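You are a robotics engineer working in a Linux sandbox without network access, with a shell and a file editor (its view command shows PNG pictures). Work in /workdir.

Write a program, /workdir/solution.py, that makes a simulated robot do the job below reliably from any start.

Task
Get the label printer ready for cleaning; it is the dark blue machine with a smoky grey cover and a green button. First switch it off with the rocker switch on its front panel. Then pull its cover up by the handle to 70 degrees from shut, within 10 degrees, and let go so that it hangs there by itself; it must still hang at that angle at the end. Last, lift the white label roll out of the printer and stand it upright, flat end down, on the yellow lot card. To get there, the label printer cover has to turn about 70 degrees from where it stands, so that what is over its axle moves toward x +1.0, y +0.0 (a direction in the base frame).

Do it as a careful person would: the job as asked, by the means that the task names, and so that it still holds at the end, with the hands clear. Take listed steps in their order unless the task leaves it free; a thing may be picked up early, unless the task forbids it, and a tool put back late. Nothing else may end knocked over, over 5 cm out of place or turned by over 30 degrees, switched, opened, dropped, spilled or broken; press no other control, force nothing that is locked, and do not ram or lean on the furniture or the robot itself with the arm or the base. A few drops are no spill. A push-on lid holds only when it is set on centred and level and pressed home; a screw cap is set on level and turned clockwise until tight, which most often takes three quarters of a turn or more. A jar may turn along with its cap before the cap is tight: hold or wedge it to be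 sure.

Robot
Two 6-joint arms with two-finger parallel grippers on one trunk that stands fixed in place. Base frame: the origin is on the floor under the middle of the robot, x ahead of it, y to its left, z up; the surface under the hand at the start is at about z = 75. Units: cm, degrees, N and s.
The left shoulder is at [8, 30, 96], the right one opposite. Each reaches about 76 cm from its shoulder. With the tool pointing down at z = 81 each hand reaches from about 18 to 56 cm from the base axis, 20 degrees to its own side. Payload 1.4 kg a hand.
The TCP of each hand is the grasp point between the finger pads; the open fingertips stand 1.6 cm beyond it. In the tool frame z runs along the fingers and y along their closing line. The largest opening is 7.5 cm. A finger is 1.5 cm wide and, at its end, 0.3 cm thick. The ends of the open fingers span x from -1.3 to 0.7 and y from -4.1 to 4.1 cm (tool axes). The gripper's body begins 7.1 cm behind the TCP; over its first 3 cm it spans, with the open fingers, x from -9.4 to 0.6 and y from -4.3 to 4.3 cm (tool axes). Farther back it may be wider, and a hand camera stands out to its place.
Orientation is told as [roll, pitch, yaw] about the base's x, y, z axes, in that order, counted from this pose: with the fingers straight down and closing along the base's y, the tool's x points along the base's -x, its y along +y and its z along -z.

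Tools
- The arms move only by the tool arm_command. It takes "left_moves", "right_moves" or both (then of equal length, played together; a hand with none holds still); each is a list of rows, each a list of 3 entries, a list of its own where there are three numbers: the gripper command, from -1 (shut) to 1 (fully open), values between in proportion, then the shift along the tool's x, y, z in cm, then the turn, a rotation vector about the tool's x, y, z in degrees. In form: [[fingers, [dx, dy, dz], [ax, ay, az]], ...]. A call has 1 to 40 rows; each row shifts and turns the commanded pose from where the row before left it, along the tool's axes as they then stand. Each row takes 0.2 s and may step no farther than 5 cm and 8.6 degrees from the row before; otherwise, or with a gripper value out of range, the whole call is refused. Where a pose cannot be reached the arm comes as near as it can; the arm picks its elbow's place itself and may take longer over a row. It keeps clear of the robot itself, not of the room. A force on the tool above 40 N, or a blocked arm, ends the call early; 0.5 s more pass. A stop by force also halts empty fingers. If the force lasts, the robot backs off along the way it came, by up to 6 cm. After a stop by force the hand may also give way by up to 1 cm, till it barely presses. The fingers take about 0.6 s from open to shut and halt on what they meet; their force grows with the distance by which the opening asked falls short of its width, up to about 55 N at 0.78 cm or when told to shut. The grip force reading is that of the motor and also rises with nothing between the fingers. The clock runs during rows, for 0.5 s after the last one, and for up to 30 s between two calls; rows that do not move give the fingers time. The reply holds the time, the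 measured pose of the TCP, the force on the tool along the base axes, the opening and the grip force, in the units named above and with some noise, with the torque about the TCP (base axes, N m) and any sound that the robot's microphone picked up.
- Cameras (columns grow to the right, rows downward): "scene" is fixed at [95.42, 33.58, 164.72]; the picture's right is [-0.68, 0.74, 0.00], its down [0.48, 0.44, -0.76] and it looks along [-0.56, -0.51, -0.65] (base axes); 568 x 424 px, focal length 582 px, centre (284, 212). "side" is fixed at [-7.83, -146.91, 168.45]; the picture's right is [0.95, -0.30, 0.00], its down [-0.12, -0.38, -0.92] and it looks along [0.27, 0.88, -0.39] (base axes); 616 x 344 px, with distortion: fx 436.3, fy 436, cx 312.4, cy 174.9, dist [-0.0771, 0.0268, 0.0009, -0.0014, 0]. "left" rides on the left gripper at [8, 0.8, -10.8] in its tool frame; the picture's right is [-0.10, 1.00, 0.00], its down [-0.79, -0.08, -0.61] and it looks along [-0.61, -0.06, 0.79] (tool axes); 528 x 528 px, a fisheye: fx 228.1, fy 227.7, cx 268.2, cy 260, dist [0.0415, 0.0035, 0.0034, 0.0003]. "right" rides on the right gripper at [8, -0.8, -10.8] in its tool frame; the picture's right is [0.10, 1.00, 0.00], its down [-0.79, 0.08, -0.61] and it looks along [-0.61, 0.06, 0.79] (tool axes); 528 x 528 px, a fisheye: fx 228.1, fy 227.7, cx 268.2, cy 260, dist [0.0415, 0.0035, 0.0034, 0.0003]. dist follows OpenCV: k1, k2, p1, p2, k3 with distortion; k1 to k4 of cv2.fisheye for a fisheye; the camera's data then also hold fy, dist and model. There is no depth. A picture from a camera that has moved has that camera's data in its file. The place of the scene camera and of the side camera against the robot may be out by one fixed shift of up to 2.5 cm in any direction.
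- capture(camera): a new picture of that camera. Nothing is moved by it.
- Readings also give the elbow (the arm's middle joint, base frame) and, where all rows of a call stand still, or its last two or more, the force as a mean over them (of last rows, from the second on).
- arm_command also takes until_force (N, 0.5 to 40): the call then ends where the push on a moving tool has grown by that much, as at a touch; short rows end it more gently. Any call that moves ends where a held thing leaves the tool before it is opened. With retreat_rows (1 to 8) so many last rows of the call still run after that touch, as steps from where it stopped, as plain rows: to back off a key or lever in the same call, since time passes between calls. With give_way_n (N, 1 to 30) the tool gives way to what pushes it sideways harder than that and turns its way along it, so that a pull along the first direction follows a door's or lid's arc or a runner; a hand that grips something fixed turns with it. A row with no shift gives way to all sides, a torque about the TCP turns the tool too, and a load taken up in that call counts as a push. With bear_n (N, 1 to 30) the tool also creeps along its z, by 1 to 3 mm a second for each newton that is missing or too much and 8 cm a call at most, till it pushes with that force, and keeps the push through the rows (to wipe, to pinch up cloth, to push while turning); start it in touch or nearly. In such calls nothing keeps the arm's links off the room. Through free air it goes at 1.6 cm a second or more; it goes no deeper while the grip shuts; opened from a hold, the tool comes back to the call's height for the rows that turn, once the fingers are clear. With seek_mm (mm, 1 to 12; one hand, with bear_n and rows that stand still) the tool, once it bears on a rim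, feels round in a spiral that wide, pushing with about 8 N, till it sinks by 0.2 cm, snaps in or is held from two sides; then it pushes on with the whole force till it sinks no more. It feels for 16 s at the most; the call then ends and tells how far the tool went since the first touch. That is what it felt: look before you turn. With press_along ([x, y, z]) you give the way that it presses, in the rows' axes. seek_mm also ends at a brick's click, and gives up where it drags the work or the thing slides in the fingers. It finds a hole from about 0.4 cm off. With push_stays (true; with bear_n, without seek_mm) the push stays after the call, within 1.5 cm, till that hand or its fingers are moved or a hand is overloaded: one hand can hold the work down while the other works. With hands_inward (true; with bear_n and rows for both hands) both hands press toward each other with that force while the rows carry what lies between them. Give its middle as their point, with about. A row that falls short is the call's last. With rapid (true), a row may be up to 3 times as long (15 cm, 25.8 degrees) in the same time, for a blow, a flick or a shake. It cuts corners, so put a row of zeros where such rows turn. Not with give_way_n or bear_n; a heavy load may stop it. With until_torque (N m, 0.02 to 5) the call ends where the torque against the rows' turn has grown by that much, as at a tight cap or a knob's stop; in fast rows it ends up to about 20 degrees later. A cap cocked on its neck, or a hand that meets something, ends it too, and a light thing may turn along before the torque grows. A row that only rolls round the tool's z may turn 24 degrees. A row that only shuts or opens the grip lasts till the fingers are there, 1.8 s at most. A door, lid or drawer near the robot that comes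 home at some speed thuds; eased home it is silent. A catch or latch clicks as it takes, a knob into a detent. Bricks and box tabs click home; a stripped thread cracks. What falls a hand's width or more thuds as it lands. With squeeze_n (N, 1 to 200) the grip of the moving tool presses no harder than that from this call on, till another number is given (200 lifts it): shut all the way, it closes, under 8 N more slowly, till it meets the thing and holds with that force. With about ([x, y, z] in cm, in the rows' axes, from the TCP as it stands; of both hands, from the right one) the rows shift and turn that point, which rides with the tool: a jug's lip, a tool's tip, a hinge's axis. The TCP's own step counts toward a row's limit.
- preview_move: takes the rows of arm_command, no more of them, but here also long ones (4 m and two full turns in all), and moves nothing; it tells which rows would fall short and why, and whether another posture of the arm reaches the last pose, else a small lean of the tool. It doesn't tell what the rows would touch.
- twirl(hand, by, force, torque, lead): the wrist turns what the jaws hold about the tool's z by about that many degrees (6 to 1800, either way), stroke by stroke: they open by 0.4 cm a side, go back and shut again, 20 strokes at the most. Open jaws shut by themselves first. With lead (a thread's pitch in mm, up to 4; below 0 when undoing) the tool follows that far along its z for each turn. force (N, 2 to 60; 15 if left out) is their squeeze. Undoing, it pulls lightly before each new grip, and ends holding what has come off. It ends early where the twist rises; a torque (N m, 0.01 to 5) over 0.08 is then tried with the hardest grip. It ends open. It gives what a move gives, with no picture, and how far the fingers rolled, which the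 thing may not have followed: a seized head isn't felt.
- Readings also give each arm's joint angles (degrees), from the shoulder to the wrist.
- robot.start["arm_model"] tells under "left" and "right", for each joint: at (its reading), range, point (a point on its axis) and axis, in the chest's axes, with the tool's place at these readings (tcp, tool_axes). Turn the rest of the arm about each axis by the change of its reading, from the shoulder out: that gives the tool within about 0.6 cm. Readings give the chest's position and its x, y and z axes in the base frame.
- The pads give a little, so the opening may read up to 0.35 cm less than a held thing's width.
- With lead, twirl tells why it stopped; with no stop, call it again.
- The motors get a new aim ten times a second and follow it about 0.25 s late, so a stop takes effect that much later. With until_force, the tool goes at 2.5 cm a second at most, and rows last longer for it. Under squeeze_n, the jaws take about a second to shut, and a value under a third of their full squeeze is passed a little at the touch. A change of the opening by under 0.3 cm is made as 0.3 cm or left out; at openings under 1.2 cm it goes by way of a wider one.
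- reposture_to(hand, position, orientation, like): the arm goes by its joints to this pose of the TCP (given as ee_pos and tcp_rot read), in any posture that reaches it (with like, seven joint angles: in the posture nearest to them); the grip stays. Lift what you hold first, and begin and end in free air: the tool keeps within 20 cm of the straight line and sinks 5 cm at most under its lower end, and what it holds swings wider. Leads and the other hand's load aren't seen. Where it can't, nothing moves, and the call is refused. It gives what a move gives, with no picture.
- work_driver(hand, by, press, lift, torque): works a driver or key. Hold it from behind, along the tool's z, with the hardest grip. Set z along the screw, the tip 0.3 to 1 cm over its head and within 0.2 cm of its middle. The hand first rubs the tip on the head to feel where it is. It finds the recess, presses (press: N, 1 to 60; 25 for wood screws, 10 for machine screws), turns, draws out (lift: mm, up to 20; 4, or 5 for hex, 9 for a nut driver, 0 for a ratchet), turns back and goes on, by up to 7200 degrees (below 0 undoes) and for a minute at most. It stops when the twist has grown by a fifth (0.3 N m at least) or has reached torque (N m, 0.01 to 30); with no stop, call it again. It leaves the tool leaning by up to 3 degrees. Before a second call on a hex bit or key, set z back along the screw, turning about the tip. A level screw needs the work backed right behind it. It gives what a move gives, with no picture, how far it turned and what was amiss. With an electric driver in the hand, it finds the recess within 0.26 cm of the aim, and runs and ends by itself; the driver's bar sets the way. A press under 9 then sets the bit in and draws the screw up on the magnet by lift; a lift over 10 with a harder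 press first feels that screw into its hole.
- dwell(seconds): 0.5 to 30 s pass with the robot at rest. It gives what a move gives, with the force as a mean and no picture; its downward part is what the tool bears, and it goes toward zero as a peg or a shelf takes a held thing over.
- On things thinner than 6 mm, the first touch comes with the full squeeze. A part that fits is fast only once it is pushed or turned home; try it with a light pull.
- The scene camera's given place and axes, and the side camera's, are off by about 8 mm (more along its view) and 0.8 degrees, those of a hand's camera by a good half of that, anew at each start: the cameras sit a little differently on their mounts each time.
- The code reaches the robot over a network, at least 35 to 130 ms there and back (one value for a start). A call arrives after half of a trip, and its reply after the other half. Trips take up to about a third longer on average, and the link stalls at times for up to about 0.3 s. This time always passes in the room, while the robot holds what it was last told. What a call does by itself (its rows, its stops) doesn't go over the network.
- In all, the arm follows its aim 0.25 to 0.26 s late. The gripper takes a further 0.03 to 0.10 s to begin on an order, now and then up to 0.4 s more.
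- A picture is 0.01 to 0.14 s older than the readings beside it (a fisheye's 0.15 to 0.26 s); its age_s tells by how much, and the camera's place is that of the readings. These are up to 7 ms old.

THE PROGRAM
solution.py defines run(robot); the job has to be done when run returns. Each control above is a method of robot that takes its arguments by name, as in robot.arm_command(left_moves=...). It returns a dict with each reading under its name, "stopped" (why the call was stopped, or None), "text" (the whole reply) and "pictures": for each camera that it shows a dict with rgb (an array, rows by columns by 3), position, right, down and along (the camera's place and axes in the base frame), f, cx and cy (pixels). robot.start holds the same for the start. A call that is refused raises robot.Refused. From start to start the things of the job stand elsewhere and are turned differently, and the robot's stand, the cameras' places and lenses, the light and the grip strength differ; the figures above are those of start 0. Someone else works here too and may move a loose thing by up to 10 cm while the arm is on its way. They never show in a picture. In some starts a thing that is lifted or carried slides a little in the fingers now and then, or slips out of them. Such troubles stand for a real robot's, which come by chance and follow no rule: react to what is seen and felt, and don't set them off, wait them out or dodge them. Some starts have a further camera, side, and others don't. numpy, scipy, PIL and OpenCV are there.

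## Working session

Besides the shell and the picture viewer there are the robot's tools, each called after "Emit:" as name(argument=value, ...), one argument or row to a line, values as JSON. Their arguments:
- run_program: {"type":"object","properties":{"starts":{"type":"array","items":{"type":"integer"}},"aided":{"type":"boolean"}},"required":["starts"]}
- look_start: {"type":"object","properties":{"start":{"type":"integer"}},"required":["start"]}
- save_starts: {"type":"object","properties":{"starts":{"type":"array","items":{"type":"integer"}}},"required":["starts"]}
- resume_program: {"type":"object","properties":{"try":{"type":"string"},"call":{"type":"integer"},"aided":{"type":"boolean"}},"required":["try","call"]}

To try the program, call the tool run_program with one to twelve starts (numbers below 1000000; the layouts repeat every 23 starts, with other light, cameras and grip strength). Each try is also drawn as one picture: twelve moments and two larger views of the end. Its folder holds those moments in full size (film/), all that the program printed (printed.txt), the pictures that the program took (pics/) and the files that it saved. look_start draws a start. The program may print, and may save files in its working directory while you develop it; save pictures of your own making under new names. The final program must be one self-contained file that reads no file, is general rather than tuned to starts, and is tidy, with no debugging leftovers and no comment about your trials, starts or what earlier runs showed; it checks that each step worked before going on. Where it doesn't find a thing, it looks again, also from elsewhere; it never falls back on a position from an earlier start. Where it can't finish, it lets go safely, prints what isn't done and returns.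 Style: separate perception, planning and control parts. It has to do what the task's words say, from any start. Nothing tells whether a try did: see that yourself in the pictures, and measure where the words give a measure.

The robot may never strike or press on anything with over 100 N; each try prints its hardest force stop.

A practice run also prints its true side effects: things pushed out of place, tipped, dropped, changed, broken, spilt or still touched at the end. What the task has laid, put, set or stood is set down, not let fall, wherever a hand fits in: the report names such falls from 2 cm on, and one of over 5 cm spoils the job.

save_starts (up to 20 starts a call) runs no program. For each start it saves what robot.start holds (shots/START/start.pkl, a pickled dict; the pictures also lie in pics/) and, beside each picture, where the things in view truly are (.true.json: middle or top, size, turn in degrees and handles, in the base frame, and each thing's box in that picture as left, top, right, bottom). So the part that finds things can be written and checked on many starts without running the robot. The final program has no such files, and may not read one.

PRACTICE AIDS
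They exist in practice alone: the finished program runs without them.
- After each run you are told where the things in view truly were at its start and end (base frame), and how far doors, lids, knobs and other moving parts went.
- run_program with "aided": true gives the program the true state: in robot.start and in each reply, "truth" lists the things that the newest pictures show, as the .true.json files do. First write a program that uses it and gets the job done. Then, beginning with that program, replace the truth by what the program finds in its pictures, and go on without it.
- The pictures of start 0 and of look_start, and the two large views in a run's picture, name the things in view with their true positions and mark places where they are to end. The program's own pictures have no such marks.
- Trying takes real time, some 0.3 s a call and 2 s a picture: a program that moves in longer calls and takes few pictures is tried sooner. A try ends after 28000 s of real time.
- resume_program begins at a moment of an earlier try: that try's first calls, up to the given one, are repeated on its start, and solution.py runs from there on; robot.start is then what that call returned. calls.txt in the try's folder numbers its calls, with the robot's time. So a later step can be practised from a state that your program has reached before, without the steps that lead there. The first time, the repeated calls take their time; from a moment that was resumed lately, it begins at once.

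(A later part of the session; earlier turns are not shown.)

```bash
cd /workdir && ls && ls src runs && cat mk.sh && cat src/a_geom.py
```

```text
__pycache__
ba.py
cam.py
dev.py
e1.py
e2.py
e3.py
e4.py
e5.py
e6.py
e7.py
f1.py
fit1.pkl
fit2.pkl
fit3.pkl
k1.py
lg.sh
lib0.py
lib1.py
mk.sh
mont.py
pics
r1.py
r10.py
r2.py
r3.py
r4.py
r5.py
r6.py
r7.py
r8.py
r9.py
runs
shots
solution.py
src
start0
summ.py
t1.py
t2.py
t3.py
v
x_ctl.py
x_dbg.py
runs:
003_start1
004_start0
004_start10
004_start2
004_start4
005_start1
006_start1
007_start1
008_start1
009_start0
009_start19
009_start21
009_start9
010_start9
011_start4
011_start9
012_start9

src:
a_geom.py
b1_roll.py
b2_cal.py
b_perc.py
d_ctl.py
cd /workdir; cat src/a_geom.py src/b_perc.py src/b1_roll.py src/b2_cal.py $(ls src/c_*.py 2>/dev/null) src/d_ctl.py "$@" > solution.py; python3 -m py_compile solution.py
import cv2
import numpy as np
from scipy.optimize import least_squares
from scipy.spatial.transform import Rotation

# ======================================================================================
# Geometry
# ======================================================================================

HAND = "right"
FULL_OPENING = 7.5
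X, Y, Z = np.eye(3)
TOOL_DOWN = np.diag([-1.0, 1.0, -1.0])


def unit(v):
    v = np.asarray(v, float)
    return v / np.linalg.norm(v, axis=-1, keepdims=True)


def turn(vector):
    """Rotation matrix of a rotation vector in degrees."""
    return cv2.Rodrigues(np.radians(np.asarray(vector, float)))[0]


def turn_vector(matrix):
    return Rotation.from_matrix(matrix).as_rotvec(degrees=True)


def attitude(dip, heading=0.0, roll=0.0):
    """Tool axes with the fingers `dip` degrees below level, aimed `heading` degrees left of x."""
    return turn(Z * heading) @ turn(Y * (dip - 90.0)) @ TOOL_DOWN @ turn(Z * roll)


class Pose:
    """A place p and axes R (as columns)."""

    def __init__(self, p, R=np.eye(3)):
        self.p = np.array(p, float)
        self.R = np.array(R, float)

    def __matmul__(self, other):
        return Pose(self.p + self.R @ other.p, self.R @ other.R)

    def inverse(self):
        return Pose(-self.R.T @ self.p, self.R.T)

    def outward(self, points):
        return np.asarray(points, float) @ self.R.T + self.p

    def inward(self, points):
        return (np.asarray(points, float) - self.p) @ self.R

    def shifted(self, shift):
        return Pose(self.p + shift, self.R)

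    def nudged(self, change):
        """Shifted by change[:3] and turned on the spot by the rotation vector change[3:]."""
        return Pose(self.p + change[:3], turn(change[3:]) @ self.R)


class Picture:
    """A hand camera's fisheye picture, with the camera's pose as the motors report it."""

    def __init__(self, data):
        self.rgb = np.asarray(data["rgb"], np.float32)
        axes = np.array([data["right"], data["down"], data["along"]], float).T
        self.reported = Pose(data["position"], Rotation.from_matrix(axes).as_matrix())
        self.focal = np.array([data["f"], data.get("fy", data["f"])], float)
        self.centre = np.array([data["cx"], data["cy"]], float)
        self.dist = np.array(data["dist"], float)

    def _stretch(self, angle):
        square, k = angle * angle, self.dist
        return 1 + square * (k[0] + square * (k[1] + square * (k[2] + square * k[3])))

    def project(self, camera, points):
        local = camera.inward(points)
        radius = np.hypot(local[..., 0], local[..., 1]) + 1e-9
        angle = np.arctan2(radius, local[..., 2])
        return local[..., :2] * (angle * self._stretch(angle) / radius)[..., None] * self.focal + self.centre

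    def rays(self, camera, pixels):
        flat = (np.asarray(pixels, float) - self.centre) / self.focal
        radius = np.linalg.norm(flat, axis=-1, keepdims=True) + 1e-9
        angle = radius
        for _ in range(6):
            angle = radius / self._stretch(angle)
        return np.concatenate([flat * np.sin(angle) / radius, np.cos(angle)], -1) @ camera.R.T

    def sample(self, pixels, layer=None):
        """Values of the picture, or of a layer of its size, at a 2-D array of pixel places."""
        pixels = np.asarray(pixels, np.float32)
        return cv2.remap(self.rgb if layer is None else layer, pixels[..., 0], pixels[..., 1], cv2.INTER_LINEAR)


class Kinematics:
    """One arm's joints as the robot describes them, in the base frame."""

    STIFFNESS = np.array([80.0, 80.0, 80.0, 10.0, 10.0, 10.0])  # N m per radian

    def __init__(self, start, side):
        model = start["arm_model"][side]
        chest = Pose(start["chest position"], np.array(start["chest axes"], float).T)
        self.used = [i for i, axis in enumerate(model["axis"]) if np.linalg.norm(axis) > 0.5]
        self.home = np.array(model["at"], float)[self.used]
        self.limits = np.array(model["range"], float)[self.used]
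        self.points = chest.outward(np.array(model["point"])[self.used])
        self.axes = unit(np.array(model["axis"])[self.used]) @ chest.R.T
        self.tool = chest @ Pose(model["tcp"], Rotation.from_matrix(np.array(model["tool_axes"]).T).as_matrix())

    def forward(self, joints):
        """The tool's pose and its Jacobian (cm and radians per radian)."""
        link, points, axes = Pose(np.zeros(3)), [], []
        for point, axis, change in zip(self.points, self.axes, joints - self.home):
            points.append(link.outward(point))
            axes.append(link.R @ axis)
            swing = turn(axis * change)
            link = link @ Pose(point - swing @ point, swing)
        tool = link @ self.tool
        return tool, np.vstack([np.cross(axes, tool.p - np.array(points)).T, np.array(axes).T])

    def solve(self, pose, joints):
        """Joint angles for a pose, searched from `joints`, and by how much (about cm) they miss it."""
        weights = np.array([1, 1, 1, 20, 20, 20])
        for _ in range(40):
            tool, jacobian = self.forward(joints)
            miss = weights * np.concatenate([pose.p - tool.p, np.radians(turn_vector(pose.R @ tool.R.T))])
            if np.linalg.norm(miss) < 0.005:
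                break
            jacobian = jacobian * weights[:, None]
            step = np.degrees(np.linalg.solve(jacobian.T @ jacobian + 0.5 * np.eye(6), jacobian.T @ miss))
            joints = np.clip(joints + step / max(1.0, np.abs(step).max() / 20), *self.limits.T)
        return joints, np.linalg.norm(miss)

    def bent(self, pose, joints, change):
        """Where `pose`, reached at `joints`, gets to when the joints turn on by `change`."""
        return pose @ self.forward(joints)[0].inverse() @ self.forward(joints + change)[0]

    def bend_for(self, joints, force):
        """How far the soft joints must be told to go beyond `joints` for the tool to push with `force`."""
        return np.degrees(self.forward(joints)[1][:3].T @ force / 100 / self.STIFFNESS)
```

```bash
cd /workdir && cat src/b_perc.py
```

```text
# ======================================================================================
# Perception
# ======================================================================================

SLOPE = np.array([0.643, 0.0, 0.766])
FACING = np.array([-0.766, 0.0, 0.643])
BLUE, GREY, WHITE, BLACK, GREEN, WOOD, STEEL, BROWN = np.array(
    [(58, 85, 115), (65, 67, 70), (205, 205, 205), (12, 16, 12), (55, 160, 90), (180, 160, 105), (140, 140, 140), (90, 70, 45)], float)

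D = dict(plate_y=10.55, plate_lo=-4.22, plate_hi=4.28, pw_y0=6.98, pw_y1=10.62, pw_lo=-3.31, pw_hi=3.31, pr_y0=-9.95, pr_y1=-5.66,
         pr_lo=-1.6, pr_hi=-0.4, di_y0=-3.88, di_y1=5.52, di_lo=-0.85, di_hi=1.86, di_n=0.38, bt_y=-7.8, bt_v=1.22, bt_n=1.0, bt_r=1.05,
         foot_x=-2.82, foot_z=-5.85, head_x=6.8, head_z=3.68, bar_x=7.5, bar_z=13.49, bar_r=0.45,
         rim_z=10.25, rim_x0=8.95, bay_x0=10.1, bay_x1=28.15, bay_y=9.88, rim_y=11.0)


def on_panel(left, up, out=0.0):
    return np.multiply.outer(left, Y) + np.multiply.outer(up, SLOPE) + np.multiply.outer(out, FACING)


class Edges:
    """Points on colour edges: where they lie, which way the edge runs, which way leads across it, and the colour step."""

    def __init__(self):
        self.rows = []

    def line(self, start, end, across, before, after, spacing=0.5):
        start, end = np.asarray(start, float), np.asarray(end, float)
        count = max(2, int(np.linalg.norm(end - start) / spacing + 0.4567))
        for part in (np.arange(count) + 0.5) / count:
            self.rows.append((start + part * (end - start), unit(end - start), across, after - before))

    def patch(self, lefts, ups, out, inside, outside, sides="lrtb"):
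        (right, left), (low, high), trim = lefts, ups, 0.25
        for side, start, end, across in (("l", (left, low + trim), (left, high - trim), Y),
                                         ("r", (right, low + trim), (right, high - trim), -Y),
                                         ("t", (right + trim, high), (left - trim, high), SLOPE),
                                         ("b", (right + trim, low), (left - trim, low), -SLOPE)):
            if side in sides:
                self.line(on_panel(*start, out), on_panel(*end, out), across, inside, outside)

    def arrays(self):
        return [np.array(column) for column in zip(*self.rows)]


def printer_edges(camera, D=D, bar=True, bay=False):
    edges = Edges()
    edges.patch((D['pw_y0'], D['pw_y1']), (D['pw_lo'], D['pw_hi']), 0.0, WHITE, GREY)
    edges.patch((D['pr_y0'], D['pr_y1']), (D['pr_lo'], D['pr_hi']), 0.0, WHITE, GREY, "lrb")
    edges.patch((D['di_y0'], D['di_y1']), (D['di_lo'], D['di_hi']), D['di_n'], BLACK, GREY)
    in_front = camera.p[0] < -4
    edges.patch((-D['plate_y'], D['plate_y']), (D['plate_lo'], D['plate_hi']), 0.0, GREY, BLUE, "tb" if in_front else "t")
    if in_front:
        edges.line((D['foot_x'], -10, D['foot_z']), (D['foot_x'], 10, D['foot_z']), -X - Z, BLUE, WOOD, 1.0)
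    if camera.p[0] < 1:
        for a, b in ((-10, -4.5), (4.5, 10)):
            edges.line((D['head_x'], a, D['head_z']), (D['head_x'], b, D['head_z']), Z + X, BLUE, GREY * 0.5)
    if bar:
        mid = np.array([D['bar_x'], 0, D['bar_z']])
        side = unit(np.cross(mid - camera.p, Y))
        for s in (side, -side):
            edges.line(mid + s * D['bar_r'] - 2.5 * Y, mid + s * D['bar_r'] + 2.5 * Y, s, GREY * 0.5, STEEL)
    if bay:
        z = D['rim_z']
        edges.line((D['rim_x0'], -9.5, z), (D['rim_x0'], 9.5, z), X, GREY * 0.7, BLUE, 0.7)
        edges.line((D['bay_x0'], -9.5, z), (D['bay_x0'], 9.5, z), X, BLUE, BLUE * 0.5, 0.7)
        edges.line((D['bay_x1'], -9.5, z), (D['bay_x1'], 9.5, z), -X, BLUE, BLUE * 0.7, 0.7)
        for side in (1, -1):
            edges.line((11, side * D['bay_y'], z), (27.5, side * D['bay_y'], z), -side * Y, BLUE, BLUE * 0.6, 0.7)
    return edges.arrays()


def colour_layers(rgb):
    """Brightness, greenness and blueness on a log scale, so that light and colour cast only add constants."""
    r, g, b = np.moveaxis(np.log(np.asarray(rgb, np.float32) + 12), -1, 0)
    return np.stack([(r + g + b) / 3, 2 * g - r - b, 1.5 * (b - r)], -1)


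def fit_camera(picture, start, prior, points, pixels, normals, blur, sway=5.0, pivot=None):
    """Camera pose that brings the points onto the lines through the pixels.

    It is kept near the prior: within about `sway` degrees, turned about the pivot or else on the spot."""
    pivot = prior.p if pivot is None else pivot
    def misfit(change):
        camera = start.nudged(change)
        gaps = np.sum((picture.project(camera, points) - pixels) * normals, -1) / blur
        return np.concatenate([gaps, (camera.inward(pivot) - prior.inward(pivot)) / 1.5, turn_vector(camera.R @ prior.R.T) / sway])
    return start.nudged(least_squares(misfit, np.zeros(6), loss="cauchy", max_nfev=20).x)


def match_panel(picture, camera, reach=5.0):
    """Rough camera pose from the panel's pattern of colours: (likeness, pose)."""
    step = 1 / 3
    left, up = np.meshgrid(np.arange(-11, 11.01, step), np.arange(-5.33, 6.01, step))
    pattern = np.tile(BLUE, left.shape + (1,))
    for lefts, ups, colour in (((-D['plate_y'], D['plate_y']), (D['plate_lo'], D['plate_hi']), GREY),
                               ((D['pw_y0'], D['pw_y1']), (D['pw_lo'], D['pw_hi']), WHITE),
                               ((7.9, 9.7), (-1.2, 1.2), GREY),
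                               ((D['pr_y0'], D['pr_y1']), (D['pr_lo'], D['pr_hi']), WHITE * 0.8),
                               ((D['di_y0'], D['di_y1']), (D['di_lo'], D['di_hi']), BLACK * 2)):
        pattern[(left > lefts[0]) & (left < lefts[1]) & (up > ups[0]) & (up < ups[1])] = colour
    pattern[np.hypot(left - D['bt_y'], up - D['bt_v']) < D['bt_r']] = GREEN
    weight = ~((left > D['di_y0'] + 0.3) & (left < D['di_y1'] - 0.3) & (up > D['di_lo'] + 0.3) & (up < D['di_hi'] - 0.3))
    pattern = cv2.GaussianBlur(colour_layers(pattern), (0, 0), 0.8)
    pad = int(reach / step)
    wide_left, wide_up = np.meshgrid(left[0, 0] + step * np.arange(-pad, left.shape[1] + pad),
                                     up[0, 0] + step * np.arange(-pad, left.shape[0] + pad))
    layers = colour_layers(cv2.GaussianBlur(picture.rgb, (0, 0), 0.8))
    best = (-1.0, None)
    for scale in (0.86, 0.93, 1.0, 1.07, 1.15):
        for tilt in np.radians((-9, -6, -3, 0, 3, 6, 9)):
            c, s = scale * np.cos(tilt), scale * np.sin(tilt)
            pixels = picture.project(camera, on_panel(c * wide_left - s * wide_up, s * wide_left + c * wide_up))
            scores = cv2.matchTemplate(picture.sample(pixels, layers), pattern, cv2.TM_CCOEFF_NORMED, mask=weight.astype(np.float32))
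            _, score, _, (column, row) = cv2.minMaxLoc(np.nan_to_num(scores, nan=0.0, posinf=0.0))
            if score > best[0]:
                best = (score, pixels[row:row + left.shape[0]:8, column:column + left.shape[1]:11])
    points, pixels = on_panel(left[::8, ::11], up[::8, ::11]).reshape(-1, 3), best[1].reshape(-1, 2)
    normals = np.repeat(np.eye(2), len(points), axis=0)
    return best[0], fit_camera(picture, camera, camera, np.tile(points, (2, 1)), np.tile(pixels, (2, 1)), normals, blur=8.0)


def trace_edges(picture, camera, edges, clear, reach):
    """Look across each model edge for its colour step: (points, pixels found, normals, visible, found)."""
    points, along, across, steps = edges
    pixels = picture.project(camera, points)
    tangents = unit(picture.project(camera, points + 0.05 * along) - pixels)
    normals = tangents[:, ::-1] * (1, -1)
    normals *= np.sign(np.sum((picture.project(camera, points + 0.05 * across) - pixels) * normals, -1))[:, None]
    offsets = np.arange(-reach - 1, reach + 1.01, 0.5)
    lines = pixels[:, None] + offsets[:, None] * normals[:, None]
    colours = sum(picture.sample(lines + side * tangents[:, None]) for side in (-1, 0, 1)) / 3
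    change = colours[:, 4:] - colours[:, :-4]
    strength = np.einsum("nkc,nc->nk", change, unit(steps))
    alike = strength > 0.6 * np.linalg.norm(change, axis=-1)
    peaks = (strength[:, 1:-1] >= strength[:, 2:]) & (strength[:, 1:-1] > strength[:, :-2]) & alike[:, 1:-1]
    merit = peaks * np.minimum(strength[:, 1:-1] / np.linalg.norm(steps, axis=-1)[:, None], 0.7)
    index = np.argmax(merit * np.exp(-0.7 * (offsets[3:-3] / reach) ** 2), axis=1)
    rows = np.arange(len(points))
    before, peak, after = (strength[rows, index + k] for k in range(3))
    offset = offsets[3:-3][index] + 0.25 * (after - before) / np.maximum(2 * peak - before - after, 1e-6)
    visible = picture.sample(pixels[None], clear)[0] > 0.99
    found = visible & (merit[rows, index] > 0.1)
    return points, pixels + np.where(found, offset, 0.0)[:, None] * normals, normals, visible, found


def fit_edges(picture, camera, prior, edges_from, clear, reaches=(14, 9, 6, 4, 2.5), **options):
    """Exact camera pose from the model's edges: (share of the visible edge points that fit, their number, pose)."""
    for reach in reaches:
        points, pixels, normals, visible, found = trace_edges(picture, camera, edges_from(camera), clear, reach)
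        camera = fit_camera(picture, camera, prior, points[found], pixels[found], normals[found], reach / 5, **options)
    gaps = np.abs(np.sum((picture.project(camera, points) - pixels) * normals, -1))
    good = int(np.sum(found & (gaps < 1.0)))
    return good / max(1, visible.sum()), good, camera


FINGER = np.array([(0.7, 0.0, 1.6), (0.7, 0.3, 1.6), (-0.8, 0.0, 1.6), (0.6, 0.0, -6.5), (0.0, 2.6, -5.7), (0.0, 2.6, -7.1), (-7.0, 0.0, -6.5), (-7.0, 2.6, -6.5)])
PALM = np.array([(x, y, z) for x in (-9.4, -0.4) for y in (-4.6, 4.6) for z in (-6.3, -10.0)] + [(-1.0, y, -22.0) for y in (-4, 4)])


def clear_view(picture, mount, opening):
    """1 where the picture shows the room, 0 on the gripper and outside the lens's circle."""
    clear = np.zeros(picture.rgb.shape[:2], np.uint8)
    cv2.circle(clear, (clear.shape[1] // 2, clear.shape[0] // 2), int(0.49 * min(clear.shape)), 1, -1)
    for corners in [(FINGER + Y * opening / 2) * (1, side, 1) for side in (1, -1)] + [PALM]:
        cv2.fillConvexPoly(clear, cv2.convexHull(picture.project(mount, corners).round().astype(np.int32)), 0)
    return cv2.erode(clear, np.ones((9, 9), np.uint8)).astype(np.float32)


FINGERTIP = np.array([0.62, 0.16, 1.6])


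def find_fingertips(picture, mount, opening):
    """Pixel places of both fingertips, seen dark against a light ground, or None."""
    tips = []
    grey = cv2.GaussianBlur(picture.rgb[..., :2].mean(-1), (0, 0), 0.6)
    for side in (1, -1):
        column, row = picture.project(mount, (FINGERTIP + Y * opening / 2) * (1, side, 1))
        left, top, zoom = int(column) - 26, int(row) - 26, 4
        window = cv2.resize(grey[top:top + 66, left:left + 52], None, fx=zoom, fy=zoom, interpolation=cv2.INTER_CUBIC)
        dark, light = np.percentile(window, (6, 75))
        mask = cv2.morphologyEx((window < (dark + light) / 2).astype(np.uint8), cv2.MORPH_OPEN, np.ones((9, 9), np.uint8))
        _, labels = cv2.connectedComponents(mask)
        if light < 1.5 * dark or not labels[-1].any():
            return None
        rows, columns = np.nonzero(labels == np.bincount(labels[-1][labels[-1] > 0]).argmax())
        widths = [np.sum(rows == rows.min() + zoom * depth) / zoom for depth in (2, 12)]
        if rows.min() == 0 or widths[0] > 9 or not 6 < widths[1] < 20:
            return None
        end = columns[rows < rows.min() + 2 * zoom].mean(), rows.min()
        tips.append((np.array(end) + 0.5) / zoom - 0.5 + (left, top))
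    return np.array(tips)


def fit_mount(picture, mount, opening, tips):
    """The camera's true pose on the hand, from where it sees the fingertips."""
    points = np.array([(FINGERTIP + Y * opening / 2) * (1, side, 1) for side in (1, -1)])
    def misfit(change):
        gaps = (picture.project(mount.nudged(change), points) - tips).ravel() / 0.3
        return np.concatenate([gaps, change[:3] / 0.35, change[3:] / 0.4])
    return mount.nudged(least_squares(misfit, np.zeros(6)).x)
```

```bash
cd /workdir && cat src/b1_roll.py src/b2_cal.py src/d_ctl.py
```

```text
ROLL_RADIUS, CORE_RADIUS, ROLL_HEIGHT = 3.6, 2.11, 5.5


def roll_edges(camera):
    """Outline and core of the roll, in a frame at the middle of its top face."""
    edges = Edges()
    rim, ground = WHITE, np.array([125.0, 125.0, 95.0])
    for angle in np.arange(0, 360, 9):
        out, along = turn(Z * angle).T[:2]
        edges.rows.append((CORE_RADIUS * out, along, out, rim - BROWN))
        facing = unit(camera.p - ROLL_RADIUS * out) @ out > 0
        edges.rows.append((ROLL_RADIUS * out, along, out, (ground - rim) * (0.4 if facing else 1.0)))
    bearing = np.degrees(np.arctan2(camera.p[1], camera.p[0]))
    spread = np.degrees(np.arccos(min(1.0, ROLL_RADIUS / np.hypot(*camera.p[:2]))))
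    for side in (1, -1) if spread > 50 else ():
        out = turn(Z * (bearing + side * spread))[:, 0]
        edges.line(ROLL_RADIUS * out - 0.3 * Z, ROLL_RADIUS * out - 3.5 * Z, out, rim, ground, 0.4)
    return edges.arrays()


def level_view(picture, camera, clear, height, xs, ys, step=0.2):
    """The picture laid onto a level plane: (places, colours, visible), each a grid."""
    places = np.stack(np.meshgrid(np.arange(*xs, step), np.arange(*ys, step), [height], indexing="ij"), -1)[:, :, 0]
    pixels = picture.project(camera, places)
    return places, picture.sample(pixels), picture.sample(pixels, clear) > 0.99


def find_roll(picture, camera, clear, height, xs, ys):
    """Middle of the top face of an upright roll at about this height, within these bounds, or None."""
    step, margin = 0.2, ROLL_RADIUS + 1
    places, colours, visible = level_view(picture, camera, clear, height, (xs[0] - margin, xs[1] + margin), (ys[0] - margin, ys[1] + margin), step)
    whiteness, visible = np.log(colours.min(-1) + 12), visible.astype(np.float32)
    across, along = np.meshgrid(*2 * [step * np.arange(-23, 24)])
    radius, sector = np.hypot(across, along), np.floor(np.arctan2(along, across) / np.pi * 3) % 6
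    def mean(part):
        kernel = (part / part.sum()).astype(np.float32)
        share = cv2.filter2D(visible, -1, kernel, borderType=cv2.BORDER_CONSTANT)
        return np.ma.masked_array(cv2.filter2D(whiteness * visible, -1, kernel) / np.maximum(share, 0.01), share < 0.4)
    ring = np.ma.stack([mean((radius > 2.4) & (radius < 3.2) & (sector == k)) for k in range(6)])
    contrast = (ring.min(0) - mean(radius < 1.6)).filled(0.0) * (ring.count(0) >= 4)
    for _ in range(3):
        best = np.unravel_index(contrast.argmax(), contrast.shape)
        if contrast[best] < 0.25:
            return None
        roll = fit_roll(picture, camera, clear, Pose(places[best]))
        if roll is not None and abs(roll.p[2] - height) < 1.5:
            return roll.p
        contrast[np.linalg.norm(places - places[best], axis=-1) < 3] = 0
    return None


def fit_roll(picture, camera, clear, guess, sway=0.3, reaches=(8, 5, 3, 2.5)):
    """The roll's pose from its edges near a guess, or None if they are not there."""
    prior = guess.inverse() @ camera
    share, count, seen = fit_edges(picture, prior, prior, roll_edges, clear, reaches, sway=sway, pivot=np.zeros(3))
    DBG.append((share, count))
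    return camera @ seen.inverse() if share > 0.55 and count > 35 else None
DBG=[]


class Calibration:
    """Links the motors' readings to the hand's true pose in the printer's frame.

    The unknowns are six joint offsets and the printer's place and turn. Until the printer
    has been seen they are all zero, so that poses are those of the base frame."""

    def __init__(self, kinematics):
        self.kinematics = kinematics
        self.values = np.zeros(10)
        self.views = []

    @staticmethod
    def _printer(values):
        return Pose(values[6:9], turn(Z * values[9]))

    @property
    def printer(self):
        return self._printer(self.values)

    def true_pose(self, reading, joints, values=None):
        values = self.values if values is None else values
        return self._printer(values).inverse() @ self.kinematics.bent(reading, joints, values[:6])

    def command_for(self, pose, joints, force=np.zeros(3)):
        """The pose to command, and the joints there, for the hand to stand at `pose` and push with `force`."""
        pose, offsets = self.printer @ pose, self.values[:6]
        joints = self.kinematics.solve(pose, joints + offsets)[0]
        bend = self.kinematics.bend_for(joints, self.printer.R @ force)
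        told = np.clip(joints - offsets + bend, *self.kinematics.limits.T)
        return self.kinematics.bent(pose, joints, told - joints), told

    def reaches(self, pose, joints, spare=0.0):
        """Whether the arm reaches `pose` with `spare` cm left over."""
        pose = self.printer @ pose
        outward = unit((pose.p - self.kinematics.points[1]) * (1, 1, 0))
        reading = self.kinematics.bent(pose.shifted(spare * outward), joints, -self.values[:6])
        return self.kinematics.solve(reading, joints)[1] < 0.05

    def learn(self, reading, joints, seen):
        """Take in a true pose that the camera has measured; the newest one counts most."""
        self.views = self.views[-9:] + [(reading, joints, seen)]
        def misfit(values):
            rows = [values[:6] / 3.0, [values[9] / 20.0]]
            for view in self.views:
                pose, spread = self.true_pose(*view[:2], values), 0.04 if view is self.views[-1] else 0.4
                rows += [(pose.p - view[2].p) / spread, turn_vector(pose.R @ view[2].R.T) / (3 * spread)]
            return np.concatenate(rows)
        self.values = least_squares(misfit, self.values, max_nfev=15).x


# ======================================================================================
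# Control
# ======================================================================================

class Trouble(Exception):
    """A step cannot be finished."""


def read_pose(reply):
    return Pose(reply[HAND + "_ee_pos"], Rotation.from_euler("xyz", reply[HAND + "_tcp_rot"], degrees=True).as_matrix() @ TOOL_DOWN)


class Arm:
    """The working arm and its camera. Poses are true ones, in the printer's frame once that is known."""

    def __init__(self, robot):
        self.robot = robot
        self.reply = robot.start
        self.kinematics = Kinematics(robot.start, HAND)
        self.calibration = Calibration(self.kinematics)
        self.told = read_pose(self.reply)
        self.told_opening = FULL_OPENING
        self.lead = np.zeros(3)
        self.mount = self.told.inverse() @ Picture(robot.start["pictures"][HAND]).reported

    @property
    def joints(self):
        return np.array(self.reply[HAND + "_joint angles"], float)[self.kinematics.used]

    @property
    def pose(self):
        return self.calibration.true_pose(read_pose(self.reply), self.joints)

    @property
    def opening(self):
        return self.reply[HAND + "_gripper_width"]

    @property
    def clicked(self):
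        return "click" in self.reply["text"]

    def _rows(self, commands, pace):
        rows, pose, fingers = [], self.told, 2 * self.told_opening / FULL_OPENING - 1
        for command in commands:
            shift, swing = command.p - pose.p, turn_vector(pose.R.T @ command.R)
            count = max(1, int(np.ceil(max(np.linalg.norm(shift) / pace, np.linalg.norm(swing) / min(7.0, 4 * pace)))))
            for _ in range(count):
                rows.append([fingers, (pose.R.T @ shift / count).tolist(), (swing / count).tolist()])
                pose = Pose(pose.p + shift / count, pose.R @ turn(swing / count))
        return rows

    def _send(self, commands, pace=3.0, rest=1, **options):
        """Go through commanded poses at `pace` cm a row; False if the arm was stopped or fell short."""
        rows = self._rows(commands, pace)
        rows += [[2 * self.told_opening / FULL_OPENING - 1, [0, 0, 0], [0, 0, 0]]] * rest
        for first in range(0, len(rows), 40):
            self.reply = self.robot.arm_command(**{HAND + "_moves": rows[first:first + 40]}, **options)
            if self.reply["stopped"] or "out of reach" in self.reply["text"]:
                self.told = read_pose(self.reply)
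                return False
        self.told = commands[-1] if commands else self.told
        return True

    def _commands(self, way, force=np.zeros(3)):
        commands, joints = [], self.joints
        for pose in way:
            command, joints = self.calibration.command_for(pose, joints, force)
            commands.append(command)
        return commands

    def move(self, *way, opening=None, pace=3.0, force=np.zeros(3), rest=1):
        """Go through the poses, pushing with `force`; False if the arm was stopped or fell short."""
        if opening is not None:
            self.told_opening = opening
        self.lead = np.zeros(3)
        return self._send(self._commands(way, force), pace, rest)

    def creep(self, pose, step=1.0, within=0.2, tries=3):
        """Go straight to a pose in short moves that make up for the joints' friction; returns the distance left."""
        start = self.pose
        count = max(1, int(np.ceil(np.linalg.norm(pose.p - start.p) / step)))
        swing = turn_vector(pose.R @ start.R.T)
        for k in range(1, count + tries + 1):
            part = min(1.0, k / count)
            goal = Pose(start.p + part * (pose.p - start.p), turn(part * swing) @ start.R)
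            if not self._send(self._commands([goal.shifted(self.lead)]), pace=0.6):
                break
            miss = goal.p - self.pose.p
            if k >= count and np.linalg.norm(miss) < within:
                break
            self.lead = self.lead + 0.6 * miss
            self.lead /= max(1.0, np.linalg.norm(self.lead) / 1.8)
        return np.linalg.norm(pose.p - self.pose.p)

    def grip(self, opening, squeeze=200):
        self.told_opening = opening
        self._send([], rest=5, squeeze_n=squeeze)

    def look(self):
        """A picture, the camera's pose for it, and the part of it that the gripper leaves free."""
        picture = Picture(self.robot.capture(camera=HAND)["pictures"][HAND])
        return picture, self.pose @ self.mount, clear_view(picture, self.mount, self.opening)

    def learn(self, camera):
        self.calibration.learn(read_pose(self.reply), self.joints, camera @ self.mount.inverse())
```

```bash
cd /workdir && cat x_dbg.py e7.py r8.py dev.py
```

```text
import pickle
np.set_printoptions(precision=2,suppress=True,linewidth=200)
LOG=open('log.txt','w'); SHOTS=[]
def log(*a): print(*a,file=LOG,flush=True)
_send=Arm._send
def send(s,*a,**k):
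    ok=_send(s,*a,**k); L=s.reply; m=read_pose(L); P=s.pose
    log('t',L['clock'],'at',P.p,'dip %.0f'%np.degrees(-np.arcsin(P.R[2,2])),'lag',m.p-s.told.p,'F',L['right_wrist_force'],'w',L['right_gripper_width'],L['right_gripper_force'],'q',s.joints.round().astype(int),L['stopped'] or '',[l for l in L['text'].split('\n') if not l.startswith(('left_','right_','chest','clock','right joints'))] or '')
    return ok
Arm._send=send
def look(s):
    r=s.robot.capture(camera=HAND); pic=Picture(r['pictures'][HAND]); c=s.pose@s.mount; s.truth=r.get('truth') or []
    SHOTS.append(dict(data=r['pictures'][HAND],camera=(c.p,c.R),mount=(s.mount.p,s.mount.R),w=s.opening,truth=s.truth,values=s.calibration.values,views=[((v[0].p,v[0].R),v[1],(v[2].p,v[2].R)) for v in s.calibration.views],reply={k:v for k,v in s.reply.items() if k!='pictures'}))
    pickle.dump(SHOTS[-1],open('shot%03d.pkl'%(len(SHOTS)-1),'wb'))
    log('  shot',len(SHOTS)-1,[(t['name'][-10:],t['now']) if 'now' in t else (t['name'][-10:],t['centre'],t.get('tilt')) for t in s.truth if t['name'] in('label printer cover','label printer power switch','started label roll','lot card')] or '')
    return pic,c,clear_view(pic,s.mount,s.opening)
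Arm.look=look
def resumed(robot,run,shot=-1):
    """dev only: rebuild the arm in a resumed try"""
    s0=pickle.load(open('/workdir/shots/1/start.pkl','rb'))
    class R:
        start={**s0,**{k:v for k,v in robot.start.items() if k!='pictures'}}
        def __getattr__(s,n): return getattr(robot,n)
    import glob
    a=Arm(R()); e=pickle.load(open(sorted(glob.glob(f'/workdir/runs/{run}/shot*.pkl'))[shot],'rb'))
    a.mount=Pose(*e['mount']); a.calibration.values=e['values']; a.calibration.views=[(Pose(*v[0]),v[1],Pose(*v[2])) for v in e.get('views',[])]; a.told_opening=a.opening; return a
def locate(a,bay=True):
    pic,c,clear=a.look(); q,n,c2=fit_edges(pic,c,c,lambda c:printer_edges(c,bar=not bay,bay=bay),clear,(14,9,6,4,2.5))
    log('  locate %.2f %d'%(q,n),c2.p-c.p,turn_vector(c2.R@c.R.T))
    if q>.8 and n>100: a.learn(c2)
    return pic,a.pose@a.mount,clear
def steepest(a,f):
    lo,hi=20,85
    for _ in range(6):
        d=(lo+hi)/2
        if a.calibration.reaches(f(d),a.kinematics.home,.6): lo=d
        else: hi=d
    return lo
def run(robot):
    a=resumed(robot,'010_start9')
    a.move(Pose([8,0,22],attitude(45,10))); locate(a)
    a.move(Pose([6,0,22],attitude(50,15,50)),Pose([11,0,19],attitude(55,15,90)),opening=0)
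    p=find_roll(*locate(a),9.2,(13,25),(-7,7)); log('roll',p)
    tip=np.array([.3,0,1.6]); h=17; fw=turn(Z*h)@X
    hook=lambda c,d: Pose(c+.8*fw-1.0*Z-attitude(d,h,90)@tip,attitude(d,h,90))
    d=steepest(a,lambda d:hook(p,d)); log('dip',d); g=hook(p,d)
    a.move(g.shifted(-4*g.R[:,2])); p=find_roll(*locate(a),9.2,(13,25),(-7,7)); log('roll',p); g=hook(p,d)
    log('left',a.creep(g.shifted(-2*g.R[:,2]))); log('left',a.creep(g)); a.look()
    goal=np.array([15.8,-1.5,p[2]])
    for k in range(1,6):
        c=p+(goal-p)*k/5; a.creep(hook(c,d+2*k),step=1.5,tries=0); a.look()
    g=a.pose; a.creep(g.shifted(.5*fw),tries=0); a.move(g.shifted(-5*g.R[:,2]+Z),pace=1); log('roll',find_roll(*locate(a),9.2,(13,25),(-7,7)))
from dev import *
import time
K=Kinematics(s0,'right')
def between(a,b,n=8): return np.linspace(a,b,n)
def hand(opening):
    pts=[]
    for s in (1,-1):
        for a,b in (((.7,0,1.6),(.6,0,-6.5)),((.7,.3,1.6),(0,2.6,-5.7)),((-.8,.3,1.6),(-7,2.6,-6.5)),((-.8,0,1.6),(-7,0,-6.5))):
            pts+=[(*((p+Y*opening/2)*(1,s,1)),0) for p in between(a,b)]
    pts+=[(x,y,z,0) for x in (-9.4,-6,-2.7,.6) for y in (-4.3,0,4.3) for z in (-7.1,-10.1)]
    pts+=[(-4.4,0,z,3.5) for z in (-12,-16,-20)]
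    pts+=[(*MOUNT.outward([x,y,z]),0) for x in (-1.6,0,1.6) for y in (-1.25,1.25) for z in (-1.6,.7)]
    pts+=[(5,-.5,-12.5,1),(2,0,-13.5,1)]
    return np.array(pts)
BOX=np.array([((6.8,-11,-6.4),(10.1,11,10.3)),((9,9.88,-6.4),(29.5,11,10.3)),((9,-11,-6.4),(29.5,-9.88,10.3)),((28.15,-11,-6.4),(29.5,11,10.3)),((3.2,-3,6.2),(7,3,7.4)),((-3,-11,-6.4),(29,11,3.4))])
def bd(p,B):
    d=np.maximum(B[:,0]-p[:,None],p[:,None]-B[:,1]); return (np.linalg.norm(np.maximum(d,0),axis=-1)+np.minimum(d.max(-1),0)).min(1)
COV=Pose([29.4,0,10.3],turn(Y*70))
def clearance(T,H):
    p=T.outward(H[:,:3]); d=np.minimum(bd(p,BOX),bd(COV.inward(p),np.array([((-20,-11.3,0),(0,11.3,6))])))-H[:,3]
    return d.min(),d.argmin()
def grasp(c,dip,h,phi,s):
    R=attitude(dip,h,phi); yo=s*R[:,1]; w=unit(yo*(1,1,0)); si=-yo[2]; co=np.sqrt(1-si*si)
    mi=(1.05-.85*si)/co; go=(2.2+1.6*max(si,0))/co+.9
    return Pose(c+1.4*w+yo*(go-mi)/2-R@[-.2,0,0.05],R),go+mi,np.degrees(np.arcsin(si))
if __name__=='__main__':
  for P,c in (((48.8,-10),(22.1,-5.2)),((48.8,-10),(22.5,0.1)),((48.8,-10),(21.1,-.6)),((48.8,-10),(23,4)),((48.8,-10),(20.5,5)),((48.8,-10),(18.4,5.6)),((48.8,-10),(19.8,-2)),((48.8,-10),(16.3,-3.3)),((48.8,-5),(15.5,5)),((48.8,-5),(20,3)),((43.8,-15),(21.6,6)),((43.8,-15),(23,0)),((48.8,-10),(14.5,-5.8))):
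    c=np.array([*c,8.9]); P=np.array([*P,81.4]); h0=np.degrees(np.arctan2(c[1]+P[1]+30,c[0]+P[0]-6)); out=[]; t0=time.time()
    for dh in (-24,-12,0,12,24,36):
      for phi in (-112,-90,-75,-60,-45,-30,-15,0,15,30,45,60,75,90,112):
        for s in (1,-1):
            if grasp(c,45,h0+dh,phi,s)[2]<-5: continue
            lo,hi=20,90
            for _ in range(6):
                d=(lo+hi)/2; T,w,eps=grasp(c,d,h0+dh,phi,s)
                q,m=K.solve(T.shifted(P+.6*turn(Z*h0)@X),K.home)
                if m<.05: lo=d
                else: hi=d
            if lo==20: continue
            for d in (lo,lo-4,lo-8):
              T,w,eps=grasp(c,d,h0+dh,phi,s)
              if w>7.4: continue
              cl,i=clearance(T,hand(w))
              out.append((round(eps),round(cl,1),int(i),round(d),dh,phi,s,round(w,1)))
    print(P[:2],c[:2],'h0 %.0f'%h0,'%.1fs'%(time.time()-t0))
    best=-9
    for o in sorted(out,key=lambda o:(o[0],-o[1])):
        if o[1]>best+.35 and best<1.8: best=o[1]; print('     e%d clear %.1f idx %d dip %d dh %d phi %d s %d w %.1f'%o)
import pickle, glob, json, sys
exec(open('/workdir/src/a_geom.py').read()); exec(open('/workdir/src/b_perc.py').read()); exec(open('/workdir/src/b1_roll.py').read())
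from mont import mont
np.set_printoptions(precision=2,suppress=True,linewidth=170)
def readpose(r,h='right'): return Pose(r[h+'_ee_pos'],Rotation.from_euler('xyz',r[h+'_tcp_rot'],degrees=True).as_matrix()@TOOL_DOWN)
def P0(st):
    for f in glob.glob(f'/workdir/shots/{st%23}/pics/*.true.json'):
        for t in json.load(open(f))['things']:
            if t['name']=='label printer cover': return np.array(t['pivot'])-[29.4,0,10.3]
s0=pickle.load(open('/workdir/shots/0/start.pkl','rb'))
MOUNT=readpose(s0).inverse()@Picture(s0['pictures']['right']).reported
def draw(pic,cam,edges,clear,z=2):
    pts,pix,nor,vis,fo=trace_edges(pic,cam,edges,clear,2.5)
    im=(255*(pic.rgb/255)**.7*(0.6+0.4*clear[...,None])).astype(np.uint8)[...,::-1]; im=cv2.resize(im,None,fx=z,fy=z,interpolation=cv2.INTER_CUBIC)
    pr=pic.project(cam,pts)
    for u,q,v,f in zip(pr,pix,vis,fo):
        cv2.circle(im,tuple(((u+.5)*z-.5).round().astype(int)),1,(0,255,255) if f and np.linalg.norm(u-q)<1 else (0,0,255) if v else (255,0,0),-1)
    return im
```

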